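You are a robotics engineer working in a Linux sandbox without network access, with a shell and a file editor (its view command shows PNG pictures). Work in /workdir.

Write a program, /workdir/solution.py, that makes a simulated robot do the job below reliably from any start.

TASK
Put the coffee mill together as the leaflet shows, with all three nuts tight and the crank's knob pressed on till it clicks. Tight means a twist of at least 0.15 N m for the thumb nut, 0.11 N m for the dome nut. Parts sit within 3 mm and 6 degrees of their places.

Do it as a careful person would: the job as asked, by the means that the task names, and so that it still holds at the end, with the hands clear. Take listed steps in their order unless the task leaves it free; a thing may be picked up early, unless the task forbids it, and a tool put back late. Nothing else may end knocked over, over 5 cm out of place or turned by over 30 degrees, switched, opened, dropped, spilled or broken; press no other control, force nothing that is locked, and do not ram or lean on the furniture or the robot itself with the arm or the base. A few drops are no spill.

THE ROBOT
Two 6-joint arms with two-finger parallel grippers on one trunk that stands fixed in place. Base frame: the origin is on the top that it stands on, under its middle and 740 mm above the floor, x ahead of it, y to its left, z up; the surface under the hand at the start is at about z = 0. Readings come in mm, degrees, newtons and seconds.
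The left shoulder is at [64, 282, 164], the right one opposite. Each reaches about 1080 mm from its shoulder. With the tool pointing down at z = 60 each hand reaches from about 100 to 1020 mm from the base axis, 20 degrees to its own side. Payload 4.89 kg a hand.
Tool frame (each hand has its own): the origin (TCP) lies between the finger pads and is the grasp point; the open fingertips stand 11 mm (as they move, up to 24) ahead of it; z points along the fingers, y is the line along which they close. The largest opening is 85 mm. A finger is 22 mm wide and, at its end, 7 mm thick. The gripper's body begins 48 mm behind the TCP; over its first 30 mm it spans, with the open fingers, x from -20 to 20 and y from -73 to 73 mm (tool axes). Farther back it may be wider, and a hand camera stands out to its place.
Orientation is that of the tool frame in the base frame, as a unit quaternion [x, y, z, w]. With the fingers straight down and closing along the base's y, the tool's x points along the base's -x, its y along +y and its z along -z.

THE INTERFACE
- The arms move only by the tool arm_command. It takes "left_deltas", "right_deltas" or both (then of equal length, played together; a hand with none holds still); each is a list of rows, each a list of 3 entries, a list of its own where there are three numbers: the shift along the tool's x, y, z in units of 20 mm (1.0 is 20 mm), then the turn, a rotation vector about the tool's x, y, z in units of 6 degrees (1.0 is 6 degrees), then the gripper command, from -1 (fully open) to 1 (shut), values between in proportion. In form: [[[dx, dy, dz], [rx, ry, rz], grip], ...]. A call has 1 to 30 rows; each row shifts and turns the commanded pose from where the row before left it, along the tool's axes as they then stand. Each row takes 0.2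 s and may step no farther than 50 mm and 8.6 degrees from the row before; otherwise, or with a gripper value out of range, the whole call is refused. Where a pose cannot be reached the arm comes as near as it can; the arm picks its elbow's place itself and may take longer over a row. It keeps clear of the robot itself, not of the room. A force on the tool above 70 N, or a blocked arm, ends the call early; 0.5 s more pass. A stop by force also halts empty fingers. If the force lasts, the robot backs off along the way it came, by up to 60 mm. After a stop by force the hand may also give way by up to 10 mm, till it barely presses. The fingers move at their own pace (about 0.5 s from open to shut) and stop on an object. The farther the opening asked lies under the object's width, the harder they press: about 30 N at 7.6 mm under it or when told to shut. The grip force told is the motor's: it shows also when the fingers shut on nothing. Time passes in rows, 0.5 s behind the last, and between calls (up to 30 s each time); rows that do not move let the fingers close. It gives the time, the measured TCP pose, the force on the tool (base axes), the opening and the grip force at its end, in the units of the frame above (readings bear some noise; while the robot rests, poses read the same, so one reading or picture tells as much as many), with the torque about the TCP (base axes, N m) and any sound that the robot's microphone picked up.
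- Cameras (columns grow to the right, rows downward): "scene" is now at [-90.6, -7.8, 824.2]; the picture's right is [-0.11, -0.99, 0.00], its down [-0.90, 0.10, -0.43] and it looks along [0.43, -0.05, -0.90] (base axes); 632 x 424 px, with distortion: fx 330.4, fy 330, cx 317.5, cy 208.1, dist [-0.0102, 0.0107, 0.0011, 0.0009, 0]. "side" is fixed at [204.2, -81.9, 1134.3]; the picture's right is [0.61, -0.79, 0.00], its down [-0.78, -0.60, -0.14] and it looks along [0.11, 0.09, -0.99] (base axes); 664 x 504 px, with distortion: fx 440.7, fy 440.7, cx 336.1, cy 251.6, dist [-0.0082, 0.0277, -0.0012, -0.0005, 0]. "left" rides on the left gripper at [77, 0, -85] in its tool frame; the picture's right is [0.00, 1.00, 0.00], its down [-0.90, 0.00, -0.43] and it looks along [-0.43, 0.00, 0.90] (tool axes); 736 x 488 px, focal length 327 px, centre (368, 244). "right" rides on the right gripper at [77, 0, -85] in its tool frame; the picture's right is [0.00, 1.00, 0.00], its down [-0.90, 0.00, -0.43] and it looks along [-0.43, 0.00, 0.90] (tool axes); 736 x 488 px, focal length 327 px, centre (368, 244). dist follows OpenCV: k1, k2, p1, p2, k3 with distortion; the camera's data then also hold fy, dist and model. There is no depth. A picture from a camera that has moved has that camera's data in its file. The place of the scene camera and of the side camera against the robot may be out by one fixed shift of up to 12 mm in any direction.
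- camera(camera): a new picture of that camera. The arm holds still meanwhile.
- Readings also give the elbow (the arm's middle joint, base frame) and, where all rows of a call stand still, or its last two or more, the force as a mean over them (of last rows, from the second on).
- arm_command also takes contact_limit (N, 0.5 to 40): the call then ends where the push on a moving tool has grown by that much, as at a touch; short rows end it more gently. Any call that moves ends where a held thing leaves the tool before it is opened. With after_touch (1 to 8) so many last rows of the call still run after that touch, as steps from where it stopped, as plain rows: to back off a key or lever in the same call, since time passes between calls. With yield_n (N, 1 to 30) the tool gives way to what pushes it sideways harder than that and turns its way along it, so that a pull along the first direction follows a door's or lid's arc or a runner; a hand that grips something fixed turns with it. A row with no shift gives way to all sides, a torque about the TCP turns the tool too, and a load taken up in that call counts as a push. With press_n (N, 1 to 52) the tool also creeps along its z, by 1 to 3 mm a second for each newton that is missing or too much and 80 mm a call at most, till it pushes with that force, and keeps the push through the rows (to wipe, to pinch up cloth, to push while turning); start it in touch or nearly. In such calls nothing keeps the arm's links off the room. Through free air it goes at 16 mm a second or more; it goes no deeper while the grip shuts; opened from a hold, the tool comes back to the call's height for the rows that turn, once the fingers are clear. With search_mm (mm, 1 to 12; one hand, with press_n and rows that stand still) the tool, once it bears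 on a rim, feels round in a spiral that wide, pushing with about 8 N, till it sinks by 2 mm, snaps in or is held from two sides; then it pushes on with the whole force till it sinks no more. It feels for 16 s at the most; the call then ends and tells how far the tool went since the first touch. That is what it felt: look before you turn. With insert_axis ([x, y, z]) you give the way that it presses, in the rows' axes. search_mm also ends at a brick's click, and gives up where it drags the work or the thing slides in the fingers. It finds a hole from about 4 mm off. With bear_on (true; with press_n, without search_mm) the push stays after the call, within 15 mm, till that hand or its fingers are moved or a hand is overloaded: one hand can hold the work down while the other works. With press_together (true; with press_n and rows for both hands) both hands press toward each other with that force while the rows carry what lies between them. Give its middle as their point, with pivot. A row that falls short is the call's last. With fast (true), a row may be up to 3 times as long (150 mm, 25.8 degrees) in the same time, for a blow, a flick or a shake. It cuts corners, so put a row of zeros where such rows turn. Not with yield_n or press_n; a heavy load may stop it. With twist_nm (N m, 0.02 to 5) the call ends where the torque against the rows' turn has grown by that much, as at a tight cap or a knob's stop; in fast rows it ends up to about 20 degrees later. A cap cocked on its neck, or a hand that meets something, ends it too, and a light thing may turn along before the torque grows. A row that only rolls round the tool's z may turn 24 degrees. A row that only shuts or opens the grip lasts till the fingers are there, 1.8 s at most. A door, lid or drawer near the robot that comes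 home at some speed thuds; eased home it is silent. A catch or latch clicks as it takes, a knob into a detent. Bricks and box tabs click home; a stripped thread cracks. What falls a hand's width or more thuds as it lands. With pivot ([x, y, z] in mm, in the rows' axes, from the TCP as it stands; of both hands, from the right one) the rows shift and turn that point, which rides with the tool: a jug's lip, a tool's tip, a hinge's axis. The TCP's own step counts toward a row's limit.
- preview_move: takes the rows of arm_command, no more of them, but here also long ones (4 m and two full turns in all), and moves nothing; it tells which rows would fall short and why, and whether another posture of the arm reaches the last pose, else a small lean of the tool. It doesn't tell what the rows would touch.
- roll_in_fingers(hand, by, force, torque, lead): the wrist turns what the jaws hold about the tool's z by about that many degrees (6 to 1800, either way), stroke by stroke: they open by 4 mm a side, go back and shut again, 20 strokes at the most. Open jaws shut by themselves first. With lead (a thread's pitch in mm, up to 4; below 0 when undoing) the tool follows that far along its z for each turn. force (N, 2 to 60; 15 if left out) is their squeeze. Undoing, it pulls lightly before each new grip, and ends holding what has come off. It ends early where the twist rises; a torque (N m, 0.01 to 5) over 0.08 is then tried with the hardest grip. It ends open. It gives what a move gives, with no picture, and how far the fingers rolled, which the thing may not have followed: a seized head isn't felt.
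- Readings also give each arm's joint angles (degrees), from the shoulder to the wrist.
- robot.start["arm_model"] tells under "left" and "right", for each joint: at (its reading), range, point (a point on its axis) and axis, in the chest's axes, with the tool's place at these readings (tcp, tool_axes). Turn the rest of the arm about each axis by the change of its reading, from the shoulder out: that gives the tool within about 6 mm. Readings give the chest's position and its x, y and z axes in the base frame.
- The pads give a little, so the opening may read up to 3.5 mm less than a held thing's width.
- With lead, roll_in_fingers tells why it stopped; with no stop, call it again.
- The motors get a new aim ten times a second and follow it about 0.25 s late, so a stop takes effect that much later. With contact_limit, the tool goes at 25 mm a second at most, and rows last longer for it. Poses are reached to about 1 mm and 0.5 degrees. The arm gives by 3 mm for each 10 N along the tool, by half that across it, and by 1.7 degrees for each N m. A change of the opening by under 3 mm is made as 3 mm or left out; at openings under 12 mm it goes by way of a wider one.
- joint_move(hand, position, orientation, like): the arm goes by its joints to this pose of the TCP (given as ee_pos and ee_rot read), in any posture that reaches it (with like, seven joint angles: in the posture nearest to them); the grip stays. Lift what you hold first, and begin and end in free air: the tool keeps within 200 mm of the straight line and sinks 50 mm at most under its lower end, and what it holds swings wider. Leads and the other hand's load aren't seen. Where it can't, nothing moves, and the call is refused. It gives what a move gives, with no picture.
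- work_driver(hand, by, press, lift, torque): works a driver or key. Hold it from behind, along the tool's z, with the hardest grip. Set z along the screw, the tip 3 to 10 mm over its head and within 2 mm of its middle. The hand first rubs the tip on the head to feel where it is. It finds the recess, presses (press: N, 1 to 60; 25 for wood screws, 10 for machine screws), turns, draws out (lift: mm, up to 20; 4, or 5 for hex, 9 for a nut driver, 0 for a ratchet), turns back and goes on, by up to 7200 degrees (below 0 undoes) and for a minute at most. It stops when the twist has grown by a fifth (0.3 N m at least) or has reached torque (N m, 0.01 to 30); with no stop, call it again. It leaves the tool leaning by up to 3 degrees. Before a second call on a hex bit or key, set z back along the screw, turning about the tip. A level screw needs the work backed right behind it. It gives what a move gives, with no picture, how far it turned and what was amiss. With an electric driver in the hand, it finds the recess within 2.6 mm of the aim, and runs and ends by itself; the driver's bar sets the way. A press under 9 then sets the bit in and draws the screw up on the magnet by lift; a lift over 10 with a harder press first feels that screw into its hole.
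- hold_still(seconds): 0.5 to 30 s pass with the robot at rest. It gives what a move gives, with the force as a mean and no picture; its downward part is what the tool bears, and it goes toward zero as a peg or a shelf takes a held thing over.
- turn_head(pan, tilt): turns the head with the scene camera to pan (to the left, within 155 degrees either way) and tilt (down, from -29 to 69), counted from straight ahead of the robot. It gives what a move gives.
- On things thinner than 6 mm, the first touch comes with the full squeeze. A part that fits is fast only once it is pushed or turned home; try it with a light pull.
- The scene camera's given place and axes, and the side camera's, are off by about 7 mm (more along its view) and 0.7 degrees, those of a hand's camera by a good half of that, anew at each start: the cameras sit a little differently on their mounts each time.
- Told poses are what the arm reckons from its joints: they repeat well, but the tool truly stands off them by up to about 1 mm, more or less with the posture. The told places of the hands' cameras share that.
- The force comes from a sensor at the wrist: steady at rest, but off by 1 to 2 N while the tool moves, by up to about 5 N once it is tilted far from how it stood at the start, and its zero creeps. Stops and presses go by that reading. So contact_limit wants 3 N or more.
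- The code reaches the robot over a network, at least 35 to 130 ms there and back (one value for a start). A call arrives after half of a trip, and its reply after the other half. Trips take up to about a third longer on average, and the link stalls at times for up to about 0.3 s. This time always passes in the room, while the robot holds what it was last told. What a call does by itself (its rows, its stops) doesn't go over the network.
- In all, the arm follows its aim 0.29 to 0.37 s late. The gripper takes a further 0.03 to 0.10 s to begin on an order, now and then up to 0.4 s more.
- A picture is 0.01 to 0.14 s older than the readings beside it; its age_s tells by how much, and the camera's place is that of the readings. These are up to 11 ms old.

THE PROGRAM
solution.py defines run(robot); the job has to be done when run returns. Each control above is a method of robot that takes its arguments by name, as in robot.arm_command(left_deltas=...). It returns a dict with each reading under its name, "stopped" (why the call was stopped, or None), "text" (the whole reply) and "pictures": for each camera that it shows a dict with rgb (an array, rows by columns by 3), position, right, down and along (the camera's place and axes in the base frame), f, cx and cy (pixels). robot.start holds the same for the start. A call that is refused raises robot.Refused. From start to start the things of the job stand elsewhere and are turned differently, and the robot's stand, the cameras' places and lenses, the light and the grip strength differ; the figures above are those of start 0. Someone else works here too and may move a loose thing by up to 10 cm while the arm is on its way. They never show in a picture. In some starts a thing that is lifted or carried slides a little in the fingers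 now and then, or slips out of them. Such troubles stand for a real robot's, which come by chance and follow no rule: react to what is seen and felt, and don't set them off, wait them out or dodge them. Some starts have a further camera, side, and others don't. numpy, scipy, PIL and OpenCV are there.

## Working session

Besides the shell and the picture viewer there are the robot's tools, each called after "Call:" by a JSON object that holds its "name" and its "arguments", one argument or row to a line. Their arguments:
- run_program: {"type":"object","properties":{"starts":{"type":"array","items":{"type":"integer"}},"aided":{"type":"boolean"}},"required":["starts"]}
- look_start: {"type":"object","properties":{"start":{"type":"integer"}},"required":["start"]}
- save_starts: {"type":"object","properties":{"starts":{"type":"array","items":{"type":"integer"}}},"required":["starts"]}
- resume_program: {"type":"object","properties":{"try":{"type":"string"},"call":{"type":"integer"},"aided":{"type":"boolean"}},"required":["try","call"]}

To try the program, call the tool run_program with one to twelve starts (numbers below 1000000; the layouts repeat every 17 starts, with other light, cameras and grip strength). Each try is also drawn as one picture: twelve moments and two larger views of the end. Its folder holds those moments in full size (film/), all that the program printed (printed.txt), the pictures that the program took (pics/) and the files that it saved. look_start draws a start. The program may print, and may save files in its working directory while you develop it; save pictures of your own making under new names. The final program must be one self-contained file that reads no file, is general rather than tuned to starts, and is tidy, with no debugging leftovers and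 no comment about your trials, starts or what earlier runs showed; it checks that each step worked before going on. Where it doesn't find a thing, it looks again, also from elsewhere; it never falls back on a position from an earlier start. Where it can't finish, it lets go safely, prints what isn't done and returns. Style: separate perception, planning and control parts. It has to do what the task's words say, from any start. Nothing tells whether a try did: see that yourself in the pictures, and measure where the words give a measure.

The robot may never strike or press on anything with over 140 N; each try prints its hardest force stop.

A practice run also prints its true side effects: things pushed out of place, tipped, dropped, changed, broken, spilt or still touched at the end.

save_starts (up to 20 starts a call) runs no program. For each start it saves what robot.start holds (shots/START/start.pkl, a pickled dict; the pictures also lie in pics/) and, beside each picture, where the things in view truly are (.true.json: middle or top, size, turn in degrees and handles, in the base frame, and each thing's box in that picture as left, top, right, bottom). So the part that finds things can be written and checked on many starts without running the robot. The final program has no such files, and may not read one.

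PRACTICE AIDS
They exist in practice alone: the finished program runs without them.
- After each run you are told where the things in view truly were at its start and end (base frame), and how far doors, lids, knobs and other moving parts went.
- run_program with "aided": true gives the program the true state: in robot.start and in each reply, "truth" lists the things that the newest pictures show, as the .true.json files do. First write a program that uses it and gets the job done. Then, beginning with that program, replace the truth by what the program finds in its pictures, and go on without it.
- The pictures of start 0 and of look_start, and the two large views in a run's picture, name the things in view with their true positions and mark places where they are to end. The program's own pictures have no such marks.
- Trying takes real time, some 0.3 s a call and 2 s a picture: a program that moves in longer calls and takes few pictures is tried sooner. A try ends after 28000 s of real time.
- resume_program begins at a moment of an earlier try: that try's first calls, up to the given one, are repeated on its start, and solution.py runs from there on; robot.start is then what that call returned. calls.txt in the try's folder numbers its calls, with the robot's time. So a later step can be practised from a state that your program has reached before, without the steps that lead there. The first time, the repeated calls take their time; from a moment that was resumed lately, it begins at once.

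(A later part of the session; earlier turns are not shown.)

Call:
{"name": "run_program", "arguments": {
  "starts": [97,67,39,112,200,201,202,203,204,205,208,209],
  "aided": false
}}

```text
start 97: the program ran to its end; ended at 998 s after 394 calls; force stops 0; side effects: none; picture: runs/030_start97/film.png
truly, at the start (base frame, mm): coffee mill case middle [418.0, -52.0, 74.0], turned 101.0 degrees; grounds drawer middle [328.0, 241.0, 23.0], turned 176.0 degrees; burr shaft middle [201.0, -10.0, 58.0], turned 26.0 degrees; ring burr middle [165.0, -122.0, 10.0], turned -107.0 degrees; copper hopper middle [559.0, -248.0, 20.0], turned -6.0 degrees; mill bridge middle [394.0, 86.0, 5.0], turned 15.0 degrees; nylon bush middle [436.0, 190.0, 5.0], turned 75.0 degrees; setting wheel middle [263.0, -181.0, 4.0], turned -99.0 degrees; mill crank middle [273.0, 430.0, 13.0], turned 64.0 degrees; thumb nut middle [542.0, 338.0, 7.0], turned -26.0 degrees; thumb nut middle [197.0, 170.0, 7.0], turned -170.0 degrees; dome nut middle [305.0, -101.0, 10.0], turned 87.0 degrees; crank knob middle [363.0, -209.0, 15.0], turned 4.0 degrees; mill leaflet middle [630.0, 56.0, 133.0], turned -90.0 degrees; spacer sleeve middle [445.0, 585.0, 22.0], turned 90.0 degrees; espresso coffee pod middle [345.0, 533.0, 22.0], turned -64.0 degrees
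truly, at the end (base frame, mm): coffee mill case middle [345.0, -11.0, 74.0], turned 174.0 degrees; grounds drawer middle [346.0, 8.0, 37.0], turned 174.0 degrees; burr shaft middle [345.0, -10.0, 121.0], turned -102.0 degrees; ring burr middle [344.0, -10.0, 90.0], turned -128.0 degrees; copper hopper middle [345.0, -11.0, 107.0], turned -37.0 degrees; mill bridge middle [345.0, -10.0, 135.0], turned -6.0 degrees; nylon bush middle [345.0, -10.0, 143.0], turned 21.0 degrees; setting wheel middle [345.0, -10.0, 152.0], turned -113.0 degrees; mill crank middle [340.0, -52.0, 171.0], turned -96.0 degrees; thumb nut middle [290.0, -5.0, 146.0], turned 118.0 degrees; thumb nut middle [399.0, -16.0, 146.0], turned -62.0 degrees; dome nut middle [345.0, -11.0, 180.0], turned 66.0 degrees; crank knob middle [336.0, -95.0, 189.0], turned 57.0 degrees; tap leaflet middle [434.0, -670.0, 133.0], turned -90.0 degrees; espresso coffee pod middle [345.0, 533.0, 22.0], turned -64.0 degrees; spacer sleeve middle [445.0, 585.0, 22.0], turned 90.0 degrees
Trying again: the knob slipped out of the fingers.
The coffee mill is put together.
t 998.2 calls 394 cpu 183

start 67: the program ran to its end; ended at 1047 s after 406 calls; force stops 0; side effects: none; picture: runs/030_start67/film.png
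truly, at the start (base frame, mm): coffee mill case middle [259.0, -28.0, 74.0], turned 84.0 degrees; grounds drawer middle [224.0, 290.0, 23.0], turned 104.0 degrees; burr shaft middle [456.0, 1.0, 58.0], turned -65.0 degrees; ring burr middle [282.0, -216.0, 10.0], turned 75.0 degrees; copper hopper middle [409.0, -165.0, 20.0], turned 159.0 degrees; mill bridge middle [368.0, 13.0, 5.0], turned -98.0 degrees; nylon bush middle [136.0, 71.0, 5.0], turned -170.0 degrees; setting wheel middle [280.0, -404.0, 4.0], turned -128.0 degrees; mill crank middle [311.0, 117.0, 13.0], turned 83.0 degrees; thumb nut middle [281.0, -139.0, 7.0], turned -91.0 degrees; thumb nut middle [381.0, 254.0, 7.0], turned -75.0 degrees; dome nut middle [180.0, -235.0, 10.0], turned 85.0 degrees; crank knob middle [517.0, -347.0, 15.0], turned 46.0 degrees; mill leaflet middle [622.0, 21.0, 133.0], turned -89.0 degrees; tap leaflet middle [434.0, -770.0, 133.0], turned -90.0 degrees
truly, at the end (base frame, mm): coffee mill case middle [259.0, -27.0, 74.0], turned 79.0 degrees; grounds drawer middle [278.0, -32.0, 37.0], turned 79.0 degrees; burr shaft middle [260.0, -27.0, 121.0], turned -18.0 degrees; ring burr middle [260.0, -27.0, 90.0], turned 3.0 degrees; copper hopper middle [260.0, -27.0, 107.0], turned 132.0 degrees; mill bridge middle [260.0, -27.0, 134.0], turned -101.0 degrees; nylon bush middle [260.0, -27.0, 143.0], turned -168.0 degrees; setting wheel middle [260.0, -27.0, 152.0], turned -156.0 degrees; mill crank middle [218.0, -19.0, 171.0], turned 169.0 degrees; thumb nut middle [249.0, -81.0, 146.0], turned 107.0 degrees; thumb nut middle [270.0, 27.0, 146.0], turned 117.0 degrees; dome nut middle [259.0, -27.0, 180.0], turned -64.0 degrees; crank knob middle [176.0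, -11.0, 188.0], turned 50.0 degrees; spacer sleeve middle [445.0, 485.0, 22.0], turned 90.0 degrees; espresso coffee pod middle [345.0, 433.0, 22.0], turned -64.0 degrees; espresso coffee pod middle [345.0, 515.0, 22.0], turned -81.0 degrees
Trying again: the drawer came down on something.
The coffee mill is put together.
t 1047.3 calls 406 cpu 178

start 39: the program ran to its end; ended at 950 s after 349 calls; force stops 0; side effects: none; picture: runs/030_start39/film.png
truly, at the start (base frame, mm): coffee mill case middle [346.0, -7.0, 74.0], turned 57.0 degrees; grounds drawer middle [81.0, 187.0, 23.0], turned 47.0 degrees; burr shaft middle [399.0, -381.0, 58.0], turned -173.0 degrees; ring burr middle [234.0, -341.0, 10.0], turned -92.0 degrees; copper hopper middle [386.0, -177.0, 20.0], turned -77.0 degrees; mill bridge middle [496.0, 264.0, 5.0], turned 63.0 degrees; nylon bush middle [374.0, 123.0, 5.0], turned 12.0 degrees; setting wheel middle [198.0, -75.0, 4.0], turned -136.0 degrees; mill crank middle [321.0, 233.0, 13.0], turned 74.0 degrees; thumb nut middle [472.0, 50.0, 7.0], turned 27.0 degrees; thumb nut middle [223.0, 10.0, 7.0], turned 89.0 degrees; dome nut middle [224.0, -160.0, 10.0], turned 116.0 degrees; crank knob middle [478.0, -320.0, 15.0], turned 117.0 degrees; mill leaflet middle [619.0, -90.0, 133.0], turned -90.0 degrees
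truly, at the end (base frame, mm): coffee mill case middle [341.0, -4.0, 74.0], turned 24.0 degrees; grounds drawer middle [350.0, -21.0, 37.0], turned 24.0 degrees; burr shaft middle [341.0, -3.0, 121.0], turned 17.0 degrees; ring burr middle [342.0, -4.0, 90.0], turned -99.0 degrees; copper hopper middle [342.0, -4.0, 107.0], turned -37.0 degrees; mill bridge middle [342.0, -3.0, 134.0], turned 24.0 degrees; nylon bush middle [342.0, -3.0, 143.0], turned 2.0 degrees; setting wheel middle [342.0, -3.0, 152.0], turned -173.0 degrees; mill crank middle [325.0, 35.0, 170.0], turned 114.0 degrees; thumb nut middle [392.0, 18.0, 146.0], turned 149.0 degrees; thumb nut middle [291.0, -26.0, 146.0], turned -49.0 degrees; dome nut middle [341.0, -2.0, 180.0], turned 146.0 degrees; crank knob middle [307.0, 76.0, 188.0], turned 144.0 degrees; spacer sleeve middle [445.0, 435.0, 22.0], turned 90.0 degrees; espresso coffee pod middle [345.0, 465.0, 22.0], turned -81.0 degrees; espresso coffee pod middle [345.0, 383.0, 22.0], turned -64.0 degrees
The coffee mill is put together.
t 950.0 calls 349 cpu 161

start 112: the program ran to its end; ended at 917 s after 349 calls; force stops 0; side effects: none; picture: runs/030_start112/film.png
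truly, at the start (base frame, mm): coffee mill case middle [168.0, -68.0, 74.0], turned -2.0 degrees; grounds drawer middle [157.0, 144.0, 23.0], turned 38.0 degrees; burr shaft middle [249.0, -245.0, 58.0], turned 87.0 degrees; ring burr middle [315.0, -289.0, 10.0], turned 7.0 degrees; copper hopper middle [387.0, -12.0, 20.0], turned 100.0 degrees; mill bridge middle [447.0, 211.0, 5.0], turned 94.0 degrees; nylon bush middle [396.0, 95.0, 5.0], turned -79.0 degrees; mill crank middle [209.0, 310.0, 13.0], turned -48.0 degrees; thumb nut middle [334.0, 155.0, 7.0], turned 16.0 degrees; thumb nut middle [528.0, 244.0, 7.0], turned -11.0 degrees; dome nut middle [483.0, -49.0, 10.0], turned -20.0 degrees; crank knob middle [387.0, -406.0, 15.0], turned -174.0 degrees; mill leaflet middle [624.0, -44.0, 133.0], turned -89.0 degrees; tap leaflet middle [434.0, -770.0, 133.0], turned -90.0 degrees
truly, at the end (base frame, mm): coffee mill case middle [253.0, -73.0, 74.0], turned 39.0 degrees; grounds drawer middle [265.0, -88.0, 37.0], turned 39.0 degrees; burr shaft middle [253.0, -73.0, 121.0], turned -56.0 degrees; ring burr middle [253.0, -73.0, 90.0], turned 1.0 degrees; copper hopper middle [253.0, -73.0, 107.0], turned 89.0 degrees; mill bridge middle [254.0, -73.0, 134.0], turned 39.0 degrees; nylon bush middle [253.0, -74.0, 143.0], turned -129.0 degrees; setting wheel middle [253.0, -74.0, 152.0], turned 38.0 degrees; mill crank middle [227.0, -41.0, 171.0], turned 130.0 degrees; thumb nut middle [210.0, -108.0, 146.0], turned 172.0 degrees; thumb nut middle [295.0, -38.0, 146.0], turned 71.0 degrees; dome nut middle [253.0, -73.0, 180.0], turned -84.0 degrees; crank knob middle [199.0, -8.0, 189.0], turned -51.0 degrees; spacer sleeve middle [445.0, 485.0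, 22.0], turned 90.0 degrees; espresso coffee pod middle [345.0, 433.0, 22.0], turned -64.0 degrees; espresso coffee pod middle [345.0, 515.0, 22.0], turned -81.0 degrees
The coffee mill is put together.
t 917.0 calls 349 cpu 172

start 200: the program ran to its end; ended at 1078 s after 406 calls; force stops 0; side effects: none; picture: runs/030_start200/film.png
truly, at the start (base frame, mm): coffee mill case middle [264.0, -35.0, 74.0], turned 92.0 degrees; grounds drawer middle [334.0, 109.0, 23.0], turned -93.0 degrees; burr shaft middle [135.0, -109.0, 58.0], turned -37.0 degrees; ring burr middle [465.0, -393.0, 10.0], turned -6.0 degrees; copper hopper middle [443.0, -103.0, 20.0], turned -87.0 degrees; mill bridge middle [395.0, 289.0, 5.0], turned 165.0 degrees; nylon bush middle [154.0, 172.0, 5.0], turned 18.0 degrees; setting wheel middle [326.0, -241.0, 4.0], turned -92.0 degrees; mill crank middle [106.0, 252.0, 13.0], turned 156.0 degrees; thumb nut middle [371.0, 204.0, 7.0], turned 45.0 degrees; thumb nut middle [413.0, 1.0, 7.0], turned -5.0 degrees; dome nut middle [394.0, -291.0, 10.0], turned 159.0 degrees; crank knob middle [337.0, -175.0, 15.0], turned 0.0 degrees; mill leaflet middle [614.0, 26.0, 133.0], turned -89.0 degrees
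truly, at the end (base frame, mm): coffee mill case middle [295.0, -50.0, 74.0], turned 157.0 degrees; grounds drawer middle [303.0, -32.0, 37.0], turned 157.0 degrees; burr shaft middle [295.0, -50.0, 121.0], turned -119.0 degrees; ring burr middle [296.0, -50.0, 90.0], turned 90.0 degrees; copper hopper middle [295.0, -49.0, 107.0], turned -93.0 degrees; mill bridge middle [295.0, -49.0, 134.0], turned 157.0 degrees; nylon bush middle [295.0, -50.0, 143.0], turned 14.0 degrees; setting wheel middle [295.0, -50.0, 152.0], turned -114.0 degrees; mill crank middle [279.0, -89.0, 171.0], turned -112.0 degrees; thumb nut middle [245.0, -29.0, 146.0], turned -152.0 degrees; thumb nut middle [346.0, -71.0, 146.0], turned 179.0 degrees; dome nut middle [295.0, -50.0, 180.0], turned -41.0 degrees; crank knob middle [263.0, -129.0, 188.0], turned 1.0 degrees; spacer sleeve middle [445.0, 485.0, 22.0], turned 90.0 degrees; espresso coffee pod middle [345.0, 433.0, 22.0], turned -64.0 degrees; espresso coffee pod middle [345.0, 515.0, 22.0], turned -81.0 degrees
Trying again: the crank is not as it seemed: the fingers closed to 19.2 mm on it.
The coffee mill is put together.
t 1077.8 calls 406 cpu 208

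start 201: the program ran to its end; ended at 959 s after 364 calls; force stops 0; side effects: none; picture: runs/030_start201/film.png
truly, at the start (base frame, mm): coffee mill case middle [274.0, 35.0, 74.0], turned 6.0 degrees; grounds drawer middle [333.0, 229.0, 23.0], turned 104.0 degrees; burr shaft middle [400.0, -136.0, 58.0], turned 42.0 degrees; ring burr middle [136.0, -13.0, 10.0], turned -62.0 degrees; copper hopper middle [532.0, -378.0, 20.0], turned -23.0 degrees; mill bridge middle [515.0, 275.0, 5.0], turned 170.0 degrees; nylon bush middle [490.0, 194.0, 5.0], turned 73.0 degrees; setting wheel middle [344.0, -327.0, 4.0], turned 69.0 degrees; mill crank middle [435.0, 91.0, 13.0], turned 82.0 degrees; thumb nut middle [145.0, 261.0, 7.0], turned -55.0 degrees; thumb nut middle [225.0, 155.0, 7.0], turned -15.0 degrees; dome nut middle [414.0, -218.0, 10.0], turned 96.0 degrees; crank knob middle [219.0, -262.0, 15.0], turned 17.0 degrees; mill leaflet middle [632.0, -20.0, 133.0], turned -90.0 degrees; spacer sleeve middle [445.0, 535.0, 22.0], turned 90.0 degrees; espresso coffee pod middle [345.0, 483.0, 22.0], turned -64.0 degrees
truly, at the end (base frame, mm): coffee mill case middle [273.0, 47.0, 74.0], turned 4.0 degrees; grounds drawer middle [275.0, 28.0, 37.0], turned 4.0 degrees; burr shaft middle [273.0, 47.0, 121.0], turned 87.0 degrees; ring burr middle [272.0, 46.0, 90.0], turned 25.0 degrees; copper hopper middle [273.0, 47.0, 107.0], turned -69.0 degrees; mill bridge middle [273.0, 47.0, 134.0], turned -176.0 degrees; nylon bush middle [273.0, 47.0, 143.0], turned 50.0 degrees; setting wheel middle [273.0, 47.0, 152.0], turned 132.0 degrees; mill crank middle [270.0, 89.0, 171.0], turned 94.0 degrees; thumb nut middle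 [327.0, 51.0, 146.0], turned -179.0 degrees; thumb nut middle [218.0, 43.0, 146.0], turned 167.0 degrees; dome nut middle [272.0, 48.0, 180.0], turned -39.0 degrees; crank knob middle [267.0, 133.0, 188.0], turned 42.0 degrees; espresso coffee pod middle [345.0, 483.0, 22.0], turned -64.0 degrees; spacer sleeve middle [445.0, 535.0, 22.0], turned 90.0 degrees; espresso coffee pod middle [345.0, 565.0, 22.0], turned -81.0 degrees
The coffee mill is put together.
t 959.0 calls 364 cpu 171

start 202: the program ran to its end; ended at 1051 s after 400 calls; force stops 0; side effects: none; picture: runs/030_start202/film.png
truly, at the start (base frame, mm): coffee mill case middle [265.0, -157.0, 74.0], turned -94.0 degrees; grounds drawer middle [241.0, 191.0, 23.0], turned -91.0 degrees; burr shaft middle [115.0, -9.0, 58.0], turned -10.0 degrees; ring burr middle [275.0, 22.0, 10.0], turned 119.0 degrees; copper hopper middle [395.0, -310.0, 20.0], turned -165.0 degrees; mill bridge middle [374.0, 365.0, 5.0], turned 15.0 degrees; nylon bush middle [117.0, 146.0, 5.0], turned -52.0 degrees; setting wheel middle [183.0, 27.0, 4.0], turned -63.0 degrees; mill crank middle [223.0, 356.0, 13.0], turned -47.0 degrees; thumb nut middle [349.0, 92.0, 7.0], turned 28.0 degrees; thumb nut middle [398.0, 104.0, 7.0], turned -143.0 degrees; dome nut middle [64.0, -215.0, 10.0], turned 87.0 degrees; crank knob middle [233.0, -396.0, 15.0], turned -8.0 degrees; mill leaflet middle [572.0, 11.0, 133.0], turned -87.0 degrees; tap leaflet middle [384.0, -720.0, 133.0], turned -90.0 degrees
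truly, at the end (base frame, mm): coffee mill case middle [348.0, -75.0, 74.0], turned -77.0 degrees; grounds drawer middle [330.0, -80.0, 37.0], turned -77.0 degrees; burr shaft middle [348.0, -75.0, 121.0], turned -173.0 degrees; ring burr middle [348.0, -75.0, 90.0], turned 88.0 degrees; copper hopper middle [349.0, -75.0, 107.0], turned -112.0 degrees; mill bridge middle [347.0, -75.0, 134.0], turned -77.0 degrees; nylon bush middle [348.0, -75.0, 143.0], turned -100.0 degrees; setting wheel middle [348.0, -75.0, 152.0], turned -50.0 degrees; mill crank middle [388.0, -65.0, 171.0], turned 14.0 degrees; thumb nut middle [336.0, -21.0, 146.0], turned 137.0 degrees; thumb nut middle [361.0, -129.0, 146.0], turned -62.0 degrees; dome nut middle [348.0, -75.0, 180.0], turned -38.0 degrees; crank knob middle [431.0, -55.0, 189.0], turned -9.0 degrees; spacer sleeve middle [395.0, 535.0, 22.0], turned 90.0 degrees; espresso coffee pod middle [295.0, 483.0, 22.0], turned -64.0 degrees; espresso coffee pod middle [295.0, 565.0, 22.0], turned -81.0 degrees
The coffee mill is put together.
t 1051.0 calls 400 cpu 194

start 203: the program ran to its end; ended at 1033 s after 370 calls; force stops 0; side effects: none; picture: runs/030_start203/film.png
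truly, at the start (base frame, mm): coffee mill case middle [259.0, -27.0, 74.0], turned 84.0 degrees; grounds drawer middle [224.0, 290.0, 23.0], turned 104.0 degrees; burr shaft middle [456.0, 1.0, 58.0], turned -65.0 degrees; ring burr middle [282.0, -216.0, 10.0], turned 75.0 degrees; copper hopper middle [409.0, -165.0, 20.0], turned 159.0 degrees; mill bridge middle [368.0, 13.0, 5.0], turned -98.0 degrees; nylon bush middle [136.0, 71.0, 5.0], turned -170.0 degrees; mill crank middle [311.0, 117.0, 13.0], turned 83.0 degrees; thumb nut middle [281.0, -139.0, 7.0], turned -90.0 degrees; thumb nut middle [381.0, 254.0, 7.0], turned -75.0 degrees; dome nut middle [180.0, -235.0, 10.0], turned 85.0 degrees; crank knob middle [517.0, -347.0, 15.0], turned 46.0 degrees; mill leaflet middle [622.0, 21.0, 133.0], turned -89.0 degrees; tap leaflet middle [434.0, -770.0, 133.0], turned -90.0 degrees
truly, at the end (base frame, mm): coffee mill case middle [250.0, -25.0, 74.0], turned 80.0 degrees; grounds drawer middle [269.0, -28.0, 37.0], turned 80.0 degrees; burr shaft middle [249.0, -26.0, 121.0], turned 164.0 degrees; ring burr middle [249.0, -26.0, 90.0], turned 5.0 degrees; copper hopper middle [250.0, -26.0, 107.0], turned 135.0 degrees; mill bridge middle [250.0, -25.0, 135.0], turned -100.0 degrees; nylon bush middle [249.0, -26.0, 143.0], turned 150.0 degrees; setting wheel middle [249.0, -26.0, 152.0], turned -158.0 degrees; mill crank middle [208.0, -19.0, 170.0], turned 170.0 degrees; thumb nut middle [240.0, -80.0, 146.0], turned 104.0 degrees; thumb nut middle [259.0, 29.0, 146.0], turned 100.0 degrees; dome nut middle [249.0, -26.0, 180.0], turned 169.0 degrees; crank knob middle [165.0, -11.0, 188.0], turned 81.0 degrees; spacer sleeve middle [445.0,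 485.0, 22.0], turned 90.0 degrees; espresso coffee pod middle [345.0, 433.0, 22.0], turned -64.0 degrees; espresso coffee pod middle [345.0, 515.0, 22.0], turned -81.0 degrees
Trying again: the bridge is no longer in its place.
The coffee mill is put together.
t 1032.8 calls 370 cpu 170

start 204: the program ran to its end; ended at 1060 s after 377 calls; force stops 0; side effects: none; picture: runs/030_start204/film.png
truly, at the start (base frame, mm): coffee mill case middle [254.0, 8.0, 74.0], turned -93.0 degrees; grounds drawer middle [187.0, 174.0, 23.0], turned 173.0 degrees; burr shaft middle [227.0, -297.0, 58.0], turned -33.0 degrees; ring burr middle [193.0, -399.0, 10.0], turned -124.0 degrees; copper hopper middle [200.0, -177.0, 20.0], turned -120.0 degrees; mill bridge middle [290.0, 375.0, 5.0], turned -177.0 degrees; nylon bush middle [190.0, 358.0, 5.0], turned 119.0 degrees; setting wheel middle [355.0, -335.0, 4.0], turned -175.0 degrees; mill crank middle [131.0, 1.0, 13.0], turned 87.0 degrees; thumb nut middle [365.0, 263.0, 7.0], turned -144.0 degrees; thumb nut middle [314.0, 159.0, 7.0], turned -19.0 degrees; dome nut middle [369.0, -246.0, 10.0], turned 171.0 degrees; crank knob middle [324.0, -187.0, 15.0], turned 84.0 degrees; mill leaflet middle [561.0, 9.0, 133.0], turned -93.0 degrees
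truly, at the end (base frame, mm): coffee mill case middle [340.0, 20.0, 74.0], turned -122.0 degrees; grounds drawer middle [324.0, 31.0, 37.0], turned -122.0 degrees; burr shaft middle [340.0, 19.0, 121.0], turned -130.0 degrees; ring burr middle [340.0, 19.0, 90.0], turned -5.0 degrees; copper hopper middle [340.0, 20.0, 107.0], turned -91.0 degrees; mill bridge middle [340.0, 19.0, 134.0], turned 57.0 degrees; setting wheel middle [340.0, 19.0, 152.0], turned -166.0 degrees; mill crank middle [375.0, -4.0, 171.0], turned -34.0 degrees; thumb nut middle [311.0, -27.0, 146.0], turned -53.0 degrees; thumb nut middle [370.0, 66.0, 146.0], turned -139.0 degrees; dome nut middle [341.0, 19.0, 180.0], turned 125.0 degrees; crank knob middle [412.0, -28.0, 188.0], turned 41.0 degrees; spacer sleeve middle [395.0, 535.0, 22.0], turned 90.0 degrees; espresso coffee pod middle [295.0, 483.0, 22.0], turned -64.0 degrees; tap leaflet middle [384.0, -720.0, 133.0], turned -90.0 degrees; pod wheel middle [395.0, 675.0, 12.0], turned -45.0 degrees
The coffee mill is put together.
t 1059.7 calls 377 cpu 173

start 205: the program ran to its end; ended at 1073 s after 384 calls; force stops 0; side effects: none; picture: runs/030_start205/film.png
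truly, at the start (base frame, mm): coffee mill case middle [333.0, -72.0, 74.0], turned -97.0 degrees; grounds drawer middle [374.0, 89.0, 23.0], turned 87.0 degrees; burr shaft middle [329.0, -273.0, 58.0], turned 61.0 degrees; ring burr middle [150.0, 50.0, 10.0], turned 44.0 degrees; copper hopper middle [524.0, -351.0, 20.0], turned -133.0 degrees; mill bridge middle [252.0, 116.0, 5.0], turned -85.0 degrees; nylon bush middle [451.0, -12.0, 5.0], turned 54.0 degrees; setting wheel middle [208.0, -305.0, 4.0], turned -131.0 degrees; mill crank middle [125.0, 178.0, 13.0], turned -52.0 degrees; thumb nut middle [439.0, 193.0, 7.0], turned 86.0 degrees; thumb nut middle [304.0, 254.0, 7.0], turned -147.0 degrees; dome nut middle [219.0, -198.0, 10.0], turned -88.0 degrees; crank knob middle [322.0, -354.0, 15.0], turned -60.0 degrees; mill leaflet middle [623.0, -26.0, 133.0], turned -88.0 degrees
truly, at the end (base frame, mm): coffee mill case middle [334.0, -73.0, 74.0], turned -97.0 degrees; grounds drawer middle [315.0, -70.0, 37.0], turned -97.0 degrees; burr shaft middle [334.0, -73.0, 120.0], turned -14.0 degrees; ring burr middle [334.0, -74.0, 90.0], turned 52.0 degrees; copper hopper middle [333.0, -73.0, 107.0], turned -65.0 degrees; mill bridge middle [333.0, -74.0, 135.0], turned -97.0 degrees; nylon bush middle [334.0, -73.0, 144.0], turned 32.0 degrees; setting wheel middle [334.0, -73.0, 152.0], turned -154.0 degrees; mill crank middle [375.0, -79.0, 171.0], turned -7.0 degrees; thumb nut middle [341.0, -19.0, 146.0], turned -175.0 degrees; thumb nut middle [327.0, -128.0, 146.0], turned -107.0 degrees; dome nut middle [334.0, -73.0, 180.0], turned -79.0 degrees; crank knob middle [418.0, -84.0, 189.0], turned -104.0 degrees; spacer sleeve middle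 [445.0, 485.0, 22.0], turned 90.0 degrees; espresso coffee pod middle [345.0, 433.0, 22.0], turned -64.0 degrees; espresso coffee pod middle [345.0, 515.0, 22.0], turned -81.0 degrees
Trying again: the dome nut is not as it seemed: the fingers closed to 0.0 mm on it.
Trying again: the dome nut slipped out of the fingers.
The coffee mill is put together.
t 1072.6 calls 384 cpu 200

start 208: the program ran to its end; ended at 995 s after 383 calls; force stops 0; side effects: none; picture: runs/030_start208/film.png
truly, at the start (base frame, mm): coffee mill case middle [238.0, -101.0, 74.0], turned 112.0 degrees; grounds drawer middle [219.0, 95.0, 23.0], turned 47.0 degrees; burr shaft middle [179.0, -291.0, 58.0], turned 180.0 degrees; ring burr middle [492.0, -488.0, 10.0], turned 178.0 degrees; copper hopper middle [420.0, -223.0, 20.0], turned -83.0 degrees; mill bridge middle [480.0, -42.0, 5.0], turned 82.0 degrees; nylon bush middle [429.0, 200.0, 5.0], turned 142.0 degrees; setting wheel middle [388.0, -415.0, 4.0], turned 124.0 degrees; mill crank middle [409.0, 257.0, 13.0], turned 8.0 degrees; thumb nut middle [206.0, 284.0, 7.0], turned 17.0 degrees; thumb nut middle [485.0, 119.0, 7.0], turned 73.0 degrees; dome nut middle [394.0, -23.0, 10.0], turned 7.0 degrees; crank knob middle [346.0, -494.0, 15.0], turned 37.0 degrees; mill leaflet middle [627.0, -124.0, 133.0], turned -90.0 degrees
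truly, at the end (base frame, mm): coffee mill case middle [240.0, -100.0, 74.0], turned 120.0 degrees; grounds drawer middle [258.0, -90.0, 37.0], turned 120.0 degrees; burr shaft middle [240.0, -99.0, 121.0], turned 24.0 degrees; ring burr middle [240.0, -99.0, 90.0], turned -106.0 degrees; copper hopper middle [240.0, -98.0, 107.0], turned -13.0 degrees; mill bridge middle [240.0, -99.0, 134.0], turned 120.0 degrees; nylon bush middle [240.0, -99.0, 143.0], turned 71.0 degrees; setting wheel middle [240.0, -99.0, 152.0], turned -165.0 degrees; mill crank middle [204.0, -120.0, 171.0], turned -150.0 degrees; thumb nut middle [213.0, -52.0, 146.0], turned 156.0 degrees; thumb nut middle [268.0, -147.0, 146.0], turned 154.0 degrees; dome nut middle [240.0, -99.0, 180.0], turned -50.0 degrees; crank knob middle [166.0, -142.0, 188.0], turned 85.0 degrees; spacer sleeve middle [445.0, 435.0, 22.0], turned 90.0 degrees; espresso coffee pod middle [345.0, 465.0, 22.0], turned -81.0 degrees; espresso coffee pod middle [345.0, 383.0, 22.0], turned -64.0 degrees
The coffee mill is put together.
t 994.8 calls 383 cpu 188

start 209: the program ran to its end; ended at 955 s after 335 calls; force stops 0; side effects: none; picture: runs/030_start209/film.png
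truly, at the start (base frame, mm): coffee mill case middle [346.0, -7.0, 74.0], turned 57.0 degrees; grounds drawer middle [81.0, 187.0, 23.0], turned 47.0 degrees; burr shaft middle [399.0, -381.0, 58.0], turned -173.0 degrees; ring burr middle [234.0, -341.0, 10.0], turned -92.0 degrees; copper hopper middle [386.0, -177.0, 20.0], turned -77.0 degrees; mill bridge middle [496.0, 264.0, 5.0], turned 63.0 degrees; nylon bush middle [374.0, 123.0, 5.0], turned 12.0 degrees; setting wheel middle [198.0, -75.0, 4.0], turned -136.0 degrees; mill crank middle [321.0, 233.0, 13.0], turned 74.0 degrees; thumb nut middle [472.0, 50.0, 7.0], turned 27.0 degrees; thumb nut middle [223.0, 10.0, 7.0], turned 89.0 degrees; dome nut middle [224.0, -160.0, 10.0], turned 116.0 degrees; crank knob middle [478.0, -320.0, 15.0], turned 117.0 degrees; mill leaflet middle [619.0, -90.0, 133.0], turned -90.0 degrees
truly, at the end (base frame, mm): coffee mill case middle [340.0, 2.0, 74.0], turned 15.0 degrees; grounds drawer middle [346.0, -16.0, 37.0], turned 15.0 degrees; burr shaft middle [340.0, 2.0, 121.0], turned 8.0 degrees; ring burr middle [340.0, 2.0, 90.0], turned -92.0 degrees; copper hopper middle [341.0, 2.0, 107.0], turned -48.0 degrees; mill bridge middle [340.0, 1.0, 134.0], turned 15.0 degrees; nylon bush middle [340.0, 2.0, 143.0], turned -23.0 degrees; setting wheel middle [340.0, 2.0, 152.0], turned -146.0 degrees; mill crank middle [329.0, 42.0, 171.0], turned 105.0 degrees; thumb nut middle [393.0, 17.0, 146.0], turned 147.0 degrees; thumb nut middle [287.0, -12.0, 146.0], turned -57.0 degrees; dome nut middle [340.0, 2.0, 180.0], turned 32.0 degrees; crank knob middle [318.0, 84.0, 189.0], turned 119.0 degrees; spacer sleeve middle [445.0, 435.0, 22.0], turned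 90.0 degrees; espresso coffee pod middle [345.0, 465.0, 22.0], turned -81.0 degrees; espresso coffee pod middle [345.0, 383.0, 22.0], turned -64.0 degrees
The coffee mill is put together.
t 955.4 calls 335 cpu 162
```

```bash
cd /workdir && ls runs | tail -30 && grep -n leant runs/030_*/log.txt; cat /tmp/m0.txt | tail -50; cat dev/lg.sh; cat dev/end028.py
```

```text
027_start82
027_start83
027_start84
027_start85
027_start86
028_start87
028_start88
028_start89
028_start90
028_start91
028_start92
028_start93
028_start94
028_start95
028_start96
028_start97
028_start98
029_start97
030_start112
030_start200
030_start201
030_start202
030_start203
030_start204
030_start205
030_start208
030_start209
030_start39
030_start67
030_start97
1000 14 ok retries 2 328 {'wrist': 35, 'upper': 135, 'hand-housing': 42, 'load-own': 104, 'load-other': 71, 'load-mast': 30}
1001 15 ok retries 2 480 {'wrist': 16, 'upper': 92, 'hand-housing': 55, 'load-own': 62, 'load-other': 83, 'load-mast': 18}
1002 16 ok retries 6 163 {'wrist': 36, 'upper': 141, 'hand-housing': 44, 'load-own': 34, 'load-other': 79, 'load-mast': 68}
1003 0 ok retries 3 87 {'wrist': 15, 'upper': 45, 'hand-housing': 40, 'load-own': 43, 'load-other': 70, 'load-mast': 44}
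1004 1 ok retries 3 103 {'wrist': 34, 'upper': 140, 'hand-housing': 46, 'load-own': 102, 'load-other': 88, 'load-mast': 53}
1005 2 ok retries 3 105 {'wrist': 21, 'upper': 143, 'hand-housing': 48, 'load-own': 82, 'load-other': 113, 'load-mast': 71}
1006 3 ok retries 4 227 {'wrist': 26, 'upper': 174, 'hand-housing': 43, 'load-own': 87, 'load-other': 107, 'load-mast': 6}
1007 4 ok retries 2 117 {'wrist': 29, 'upper': 15, 'hand-housing': 65, 'load-own': 89, 'load-other': 75, 'load-mast': 106}
1008 5 ok retries 6 161 {'wrist': 17, 'upper': 63, 'hand-housing': 49, 'load-own': 70, 'load-other': 129, 'load-mast': 14}
1009 6 ok retries 2 157 {'wrist': 30, 'upper': 120, 'hand-housing': 40, 'load-own': 76, 'load-other': 144, 'load-mast': 55}
1010 7 ok retries 2 114 {'wrist': 12, 'upper': 144, 'hand-housing': 44, 'load-own': 49, 'load-other': 119, 'load-mast': 17}
1011 8 ok retries 3 115 {'wrist': 18, 'upper': 103, 'hand-housing': 40, 'load-own': 44, 'load-other': 84, 'load-mast': 74}
#!/bin/bash
# lg.sh run start from to : compact log
grep -vE "camera|Traceback|File |\^\^|~~|^    [a-z]" runs/$1_start$2/log.txt | awk -v a=$3 -v b=$4 '{n=substr($1,2)+0; if(n>=a&&n<=b) print}' | sed -e "s/ M ([^)]*)//; s/ True//; s/-0.00/0/g; s/0.00/0/g; s/.contact_limit./cl/; s/stopped in row/ROW/; s/(right hand)//; s/(left hand)//; s/the force on the tool changed by as much.*/touch/; s/arm_ //; s/ | *$//" | cut -c1-${5:-190}
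exec(open('dev/end025.py').read().replace("if __name__=='__main__': report(D)",""))
report({
87:"402 0 74 13;407 -18 37 13;402 0 121 0;403 0 90 0;403 0 107 0;402 0 134 13;402 0 143 0;402 0 152 0;393 41 171 103;348 -12 146 0;456 13 146 0;402 1 180 0;383 84 188 0",
88:"349 44 74 -96;329 46 37 -96;349 44 121 0;348 45 90 0;348 45 107 0;348 44 134 -96;349 44 143 0;349 44 152 0;390 40 171 -6;343 -10 146 0;355 99 146 0;349 44 180 0;434 35 188 0",
89:"234 -104 74 112;251 -96 37 112;234 -104 121 0;234 -104 90 0;235 -104 107 0;235 -105 134 112;234 -105 143 0;234 -105 152 0;195 -120 171 -158;213 -53 146 0;255 -155 146 0;234 -105 180 0;155 -137 188 0",
90:"342 -2 74 10;345 -21 37 10;342 -2 121 0;341 -2 90 0;342 -1 107 0;342 -2 135 10;342 -2 143 0;342 -2 152 0;335 39 171 99;396 7 146 0;287 -11 146 0;342 -1 180 0;328 83 188 0",
91:"403 18 74 -79;383 14 37 -79;402 18 121 0;403 18 90 0;402 18 107 0;402 17 134 -79;402 17 143 0;402 17 152 0;443 25 171 10;392 72 146 0;413 -36 146 0;403 17 180 0;486 32 189 0",
92:"278 -24 74 -6;276 -44 37 -7;278 -24 121 0;278 -25 90 0;279 -24 107 0;278 -25 135 -7;278 -24 143 0;278 -24 152 0;282 17 171 84;332 -30 146 0;223 -18 146 0;278 -24 180 0;287 61 188 0",
93:"340 -34 74 -3;339 -54 37 -3;340 -34 121 0;340 -35 90 0;340 -35 107 0;341 -35 134 -4;340 -34 143 0;340 -34 152 0;343 8 170 86;395 -37 146 0;285 -31 146 0;340 -33 180 0;346 52 188 0",
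94:"339 -66 74 -178;339 -47 37 -178;339 -66 121 0;339 -66 90 0;339 -67 107 0;339 -65 134 2;339 -66 143 0;339 -66 152 0;341 -108 171 -88;284 -68 146 0;394 -65 146 0;339 -66 180 0;342 -151 188 0",
95:"257 -73 74 44;270 -88 37 44;258 -73 121 0;257 -73 90 0;258 -73 107 0;259 -73 134 44;258 -73 143 0;258 -73 152 0;229 -43 171 134;217 -111 146 0;297 -35 146 0;258 -73 180 0;199 -11 189 0",
96:"333 -39 74 -90;314 -40 37 -90;333 -39 121 0;333 -40 90 0;333 -40 107 0;333 -39 134 -91;333 -39 143 0;333 -39 152 0;375 -39 171 0;333 -94 146 0;332 16 146 0;334 -39 180 0;419 -39 188 0",
97:"324 -8 74 171;327 11 37 171;324 -8 121 0;323 -8 90 0;323 -8 107 0;323 -7 135 -9;324 -8 143 0;324 -8 152 0;317 -49 171 -100;269 1 146 0;378 -17 146 0;324 -9 180 0;309 -92 188 0",
98:"300 -41 74 168;304 -22 37 168;300 -41 121 0;300 -41 90 0;300 -41 107 0;300 -40 134 168;300 -41 143 0;300 -41 152 0;292 -82 171 -102;247 -30 146 0;354 -52 146 0;300 -41 180 0;283 -124 189 0"})
```

```bash
cd /workdir && ls runs/030_start67; for s in 97 67 39 112 200 201 202 203 204 205 208 209; do echo "== $s"; cat runs/030_start$s/printed.txt | cut -c1-200; done; cat dev/end025.py | head -60; ps aux | grep audit | head
```

```text
calls.txt
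ck_bridge.pkl
ck_burr.pkl
ck_bush.pkl
ck_crank.pkl
ck_direction2.pkl
ck_dome.pkl
ck_drawer.pkl
ck_first.pkl
ck_hopper.pkl
ck_knob.pkl
ck_parts.pkl
ck_second.pkl
ck_shaft.pkl
ck_shows2.pkl
ck_shut2.pkl
ck_wheel.pkl
events.pkl
film
film.png
log.txt
pics
printed.txt
solution.py
== 97
Trying again: the knob slipped out of the fingers.
The coffee mill is put together.
t 998.2 calls 394 cpu 183
== 67
Trying again: the drawer came down on something.
The coffee mill is put together.
t 1047.3 calls 406 cpu 178
== 39
The coffee mill is put together.
t 950.0 calls 349 cpu 161
== 112
The coffee mill is put together.
t 917.0 calls 349 cpu 172
== 200
Trying again: the crank is not as it seemed: the fingers closed to 19.2 mm on it.
The coffee mill is put together.
t 1077.8 calls 406 cpu 208
== 201
The coffee mill is put together.
t 959.0 calls 364 cpu 171
== 202
The coffee mill is put together.
t 1051.0 calls 400 cpu 194
== 203
Trying again: the bridge is no longer in its place.
The coffee mill is put together.
t 1032.8 calls 370 cpu 170
== 204
The coffee mill is put together.
t 1059.7 calls 377 cpu 173
== 205
Trying again: the dome nut is not as it seemed: the fingers closed to 0.0 mm on it.
Trying again: the dome nut slipped out of the fingers.
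The coffee mill is put together.
t 1072.6 calls 384 cpu 200
== 208
The coffee mill is put together.
t 994.8 calls 383 cpu 188
== 209
The coffee mill is put together.
t 955.4 calls 335 cpu 162
import numpy as np
N='case drawer shaft ring hopper bridge bush wheel crank nut1 nut2 dome knob'.split()
D={
63:"301 22 74 108;319 29 37 108;301 22 121 0;301 21 90 0;302 22 107 0;301 22 134 108;301 22 143 0;301 22 152 0;261 9 171 -162;318 -30 146 0;283 74 146 0;300 22 180 0;220 -4 189 0",
64:"297 -50 74 167;300 -31 37 167;297 -50 121 0;296 -50 90 0;297 -49 107 0;297 -50 134 167;297 -50 143 0;297 -50 152 0;287 -91 171 -103;350 -62 146 0;243 -37 146 0;297 -51 180 0;277 -133 188 0",
65:"271 45 74 19;278 27 37 19;270 46 121 0;271 46 90 0;271 45 107 0;270 45 134 -161;270 46 143 0;270 46 152 0;257 86 170 109;219 27 146 0;323 64 146 0;270 47 180 0;243 127 188 0",
66:"345 -77 74 -78;325 -81 37 -78;344 -77 121 0;344 -77 90 0;345 -76 107 0;344 -77 135 -78;345 -77 143 0;345 -77 152 0;386 -68 171 12;356 -131 146 0;333 -23 146 0;345 -77 180 0;428 -59 188 0",
67:"262 -46 74 180;261 -27 37 180;262 -47 121 0;262 -46 90 0;262 -46 107 0;262 -46 134 0;262 -47 143 0;262 -47 152 0;262 -89 170 -90;207 -46 146 0;317 -47 146 0;262 -48 180 0;261 -133 188 0",
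68:"346 16 74 -123;330 26 37 -123;347 16 121 0;346 16 90 0;345 16 107 0;347 16 134 57;347 15 143 0;347 15 152 0;382 -8 170 -34;376 63 146 0;317 -30 146 0;348 15 180 0;419 -32 187 0",
69:"327 -71 74 -87;307 -71 37 -87;327 -71 121 0;326 -71 90 0;327 -71 107 0;326 -71 134 -87;327 -71 143 0;327 -71 152 0;368 -68 171 4;330 -126 146 0;324 -16 146 0;327 -71 180 0;412 -65 188 0",
70:"342 -22 74 -117;325 -13 37 -117;343 -22 121 0;343 -21 90 0;343 -22 107 0;343 -21 134 63;343 -22 143 0;344 -22 152 0;381 -41 170 -27;317 -71 146 0;367 27 146 0;344 -22 180 0;420 -62 187 0",
71:"344 45 74 -89;324 45 37 -89;345 45 121 0;343 45 90 0;344 45 107 0;344 45 135 -89;345 45 144 0;345 45 152 0;387 45 170 0;343 100 146 0;345 -10 146 0;346 45 180 0;431 45 187 0",
72:"227 -105 74 113;244 -97 37 113;227 -106 121 0;227 -105 90 0;227 -104 107 0;227 -105 134 113;227 -106 143 0;227 -106 152 0;188 -123 171 -156;249 -156 146 0;205 -55 146 0;226 -106 180 0;148 -140 188 0",
73:"340 1 74 31;350 -16 37 31;340 1 121 0;340 0 90 0;341 0 107 0;339 0 134 31;340 1 143 0;340 1 152 0;318 37 170 121;388 29 146 0;293 -27 146 0;339 2 180 0;296 75 188 0",
74:"410 20 74 -71;392 13 37 -71;410 21 121 0;410 20 90 0;410 21 107 0;410 20 134 -71;410 20 143 0;410 21 152 0;450 34 171 19;428 -32 146 0;392 72 146 0;411 21 180 0;492 49 188 0"}
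NOM=dict(drawer=(0,-19.4,37),shaft=(0,0,121),ring=(0,0,90),hopper=(0,0,107),bridge=(0,0,134.5),bush=(0,0,143.5),wheel=(0,0,152),crank=(0,41.5,171),nut1=(55,0,146),nut2=(55,0,146),dome=(0,0,180),knob=(0,85,189))
def report(D):
  for s,t in D.items():
    P=dict(zip(N,(np.array(r.split(),float) for r in t.split(';')))); a=np.radians(P['case'][3]); R=np.array([[np.cos(a),np.sin(a),0],[-np.sin(a),np.cos(a),0],[0,0,1]])
    L={k:R@(P[k][:3]-P['case'][:3]*[1,1,0]) for k in N[1:]}
    for k in('nut1','nut2'): L[k][0]=abs(L[k][0])
    E={k:L[k]-NOM[k] for k in L}; w=lambda x,p=360:(x+p/2)%p-p/2
    print(s,' '.join('%s %.1f'%(k,np.linalg.norm(e)) for k,e in E.items()),'| knob',E['knob'].round(1),'on crank %.1f'%np.linalg.norm(E['knob']-E['crank']),'| yaw drawer %d bridge %d crank %d'%(w(P['drawer'][3]-P['case'][3]),w(P['bridge'][3]-P['case'][3],180),w(P['crank'][3]-P['case'][3]-90)))
if __name__=='__main__': report(D)
root        32  0.0  0.0      0     0 ?        S    06:58   0:00 [kauditd]
agent     4827  0.0  0.0   5260  1552 ?        S    12:06   0:00 sh -c P=1 nice python3 dev/audit.py 1000 1034 > /tmp/m0.txt 2>&1
agent     5225  0.0  0.0   4320  2612 ?        S    12:43   0:00 grep audit
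```

```bash
cd /workdir && wc -l src/*.py && cat src/00_head.py
```

```text
   104 src/00_head.py
   194 src/10_solids.py
    49 src/15_gripper.py
   208 src/20_parts.py
   295 src/30_vision.py
   188 src/35_search.py
   407 src/40_planning.py
   109 src/50_arm.py
   318 src/60_hands.py
   131 src/65_scout.py
   539 src/70_job.py
  2542 total
"""Assembles the coffee mill, step by step as its leaflet shows.

The file has five sections: geometry (poses and solids), the mill's parts (shapes
and grasps), perception (finding and measuring things in pictures), planning
(reach, clearance, choice of grasps) and control (arm commands and the assembly
steps).  Lengths are in mm, angles in degrees, forces in N; poses are 4 x 4
matrices in the robot's base frame.
"""
import contextlib
import copy
import functools
import itertools
import typing

import cv2
import numpy as np
from scipy import ndimage
from scipy.optimize import least_squares
from scipy.spatial.transform import Rotation

HANDS = ("left", "right")


class StepFailed(Exception):
    """A step did not work out; the message says what was seen or felt."""


# =============================================================================
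# Geometry
# =============================================================================


def shift(x=0.0, y=0.0, z=0.0):
    pose = np.eye(4)
    pose[:3, 3] = x, y, z
    return pose


def turn(axis, degrees):
    c, s = np.cos(np.radians(degrees)), np.sin(np.radians(degrees))
    i, j = {"x": (1, 2), "y": (2, 0), "z": (0, 1)}[axis]
    pose = np.eye(4)
    pose[i, i], pose[i, j], pose[j, i], pose[j, j] = c, -s, s, c
    return pose


def twist(values):
    """Pose from a shift (3 values) and a rotation vector in degrees (3 values)."""
    pose = shift(*values[:3])
    pose[:3, :3] = cv2.Rodrigues(np.radians(np.asarray(values[3:], float)))[0]
    return pose


def untwist(pose):
    return np.r_[pose[:3, 3], Rotation.from_matrix(pose[:3, :3]).as_rotvec(degrees=True)]


def inverse(pose):
    back = np.eye(4)
    back[:3, :3] = pose[:3, :3].T
    back[:3, 3] = -pose[:3, :3].T @ pose[:3, 3]
    return back


def apply(pose, points):
    return np.asarray(points, float) @ pose[:3, :3].T + pose[:3, 3]


def flat_pose(x, y, yaw=0.0, z=0.0):
    return shift(x, y, z) @ turn("z", yaw)


def yaw_of(pose):
    return np.degrees(np.arctan2(pose[1, 0], pose[0, 0]))


def wrap(degrees, period=360.0):
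    return (degrees + period / 2) % period - period / 2


def unit(vector):
    return vector / np.maximum(np.linalg.norm(vector, axis=-1, keepdims=True), 1e-9)


def tool_pose(point, yaw=0.0, lean=0.0):
    """Fingers down at `point`; the camera faces along `yaw`, and `lean` tips the fingers that way."""
    return shift(*point) @ turn("z", yaw) @ turn("y", 180.0 - lean)


def tool_yaw(pose):
    return np.degrees(np.arctan2(-pose[0, 1], pose[1, 1]))


def raised(pose, height):
    return shift(z=height) @ pose


def between(start, end, step=40.0, swing=8.0):
    """Poses along the straight way from `start` (left out) to `end`."""
    travel = end[:3, 3] - start[:3, 3]
    spin = untwist(inverse(start) @ end)[3:]
    count = int(max(1, np.ceil(np.linalg.norm(travel) / step), np.ceil(np.linalg.norm(spin) / swing)))
    return [shift(*(travel * k / count)) @ start @ twist(np.r_[0, 0, 0, spin * k / count])
            for k in range(1, count + 1)]
```

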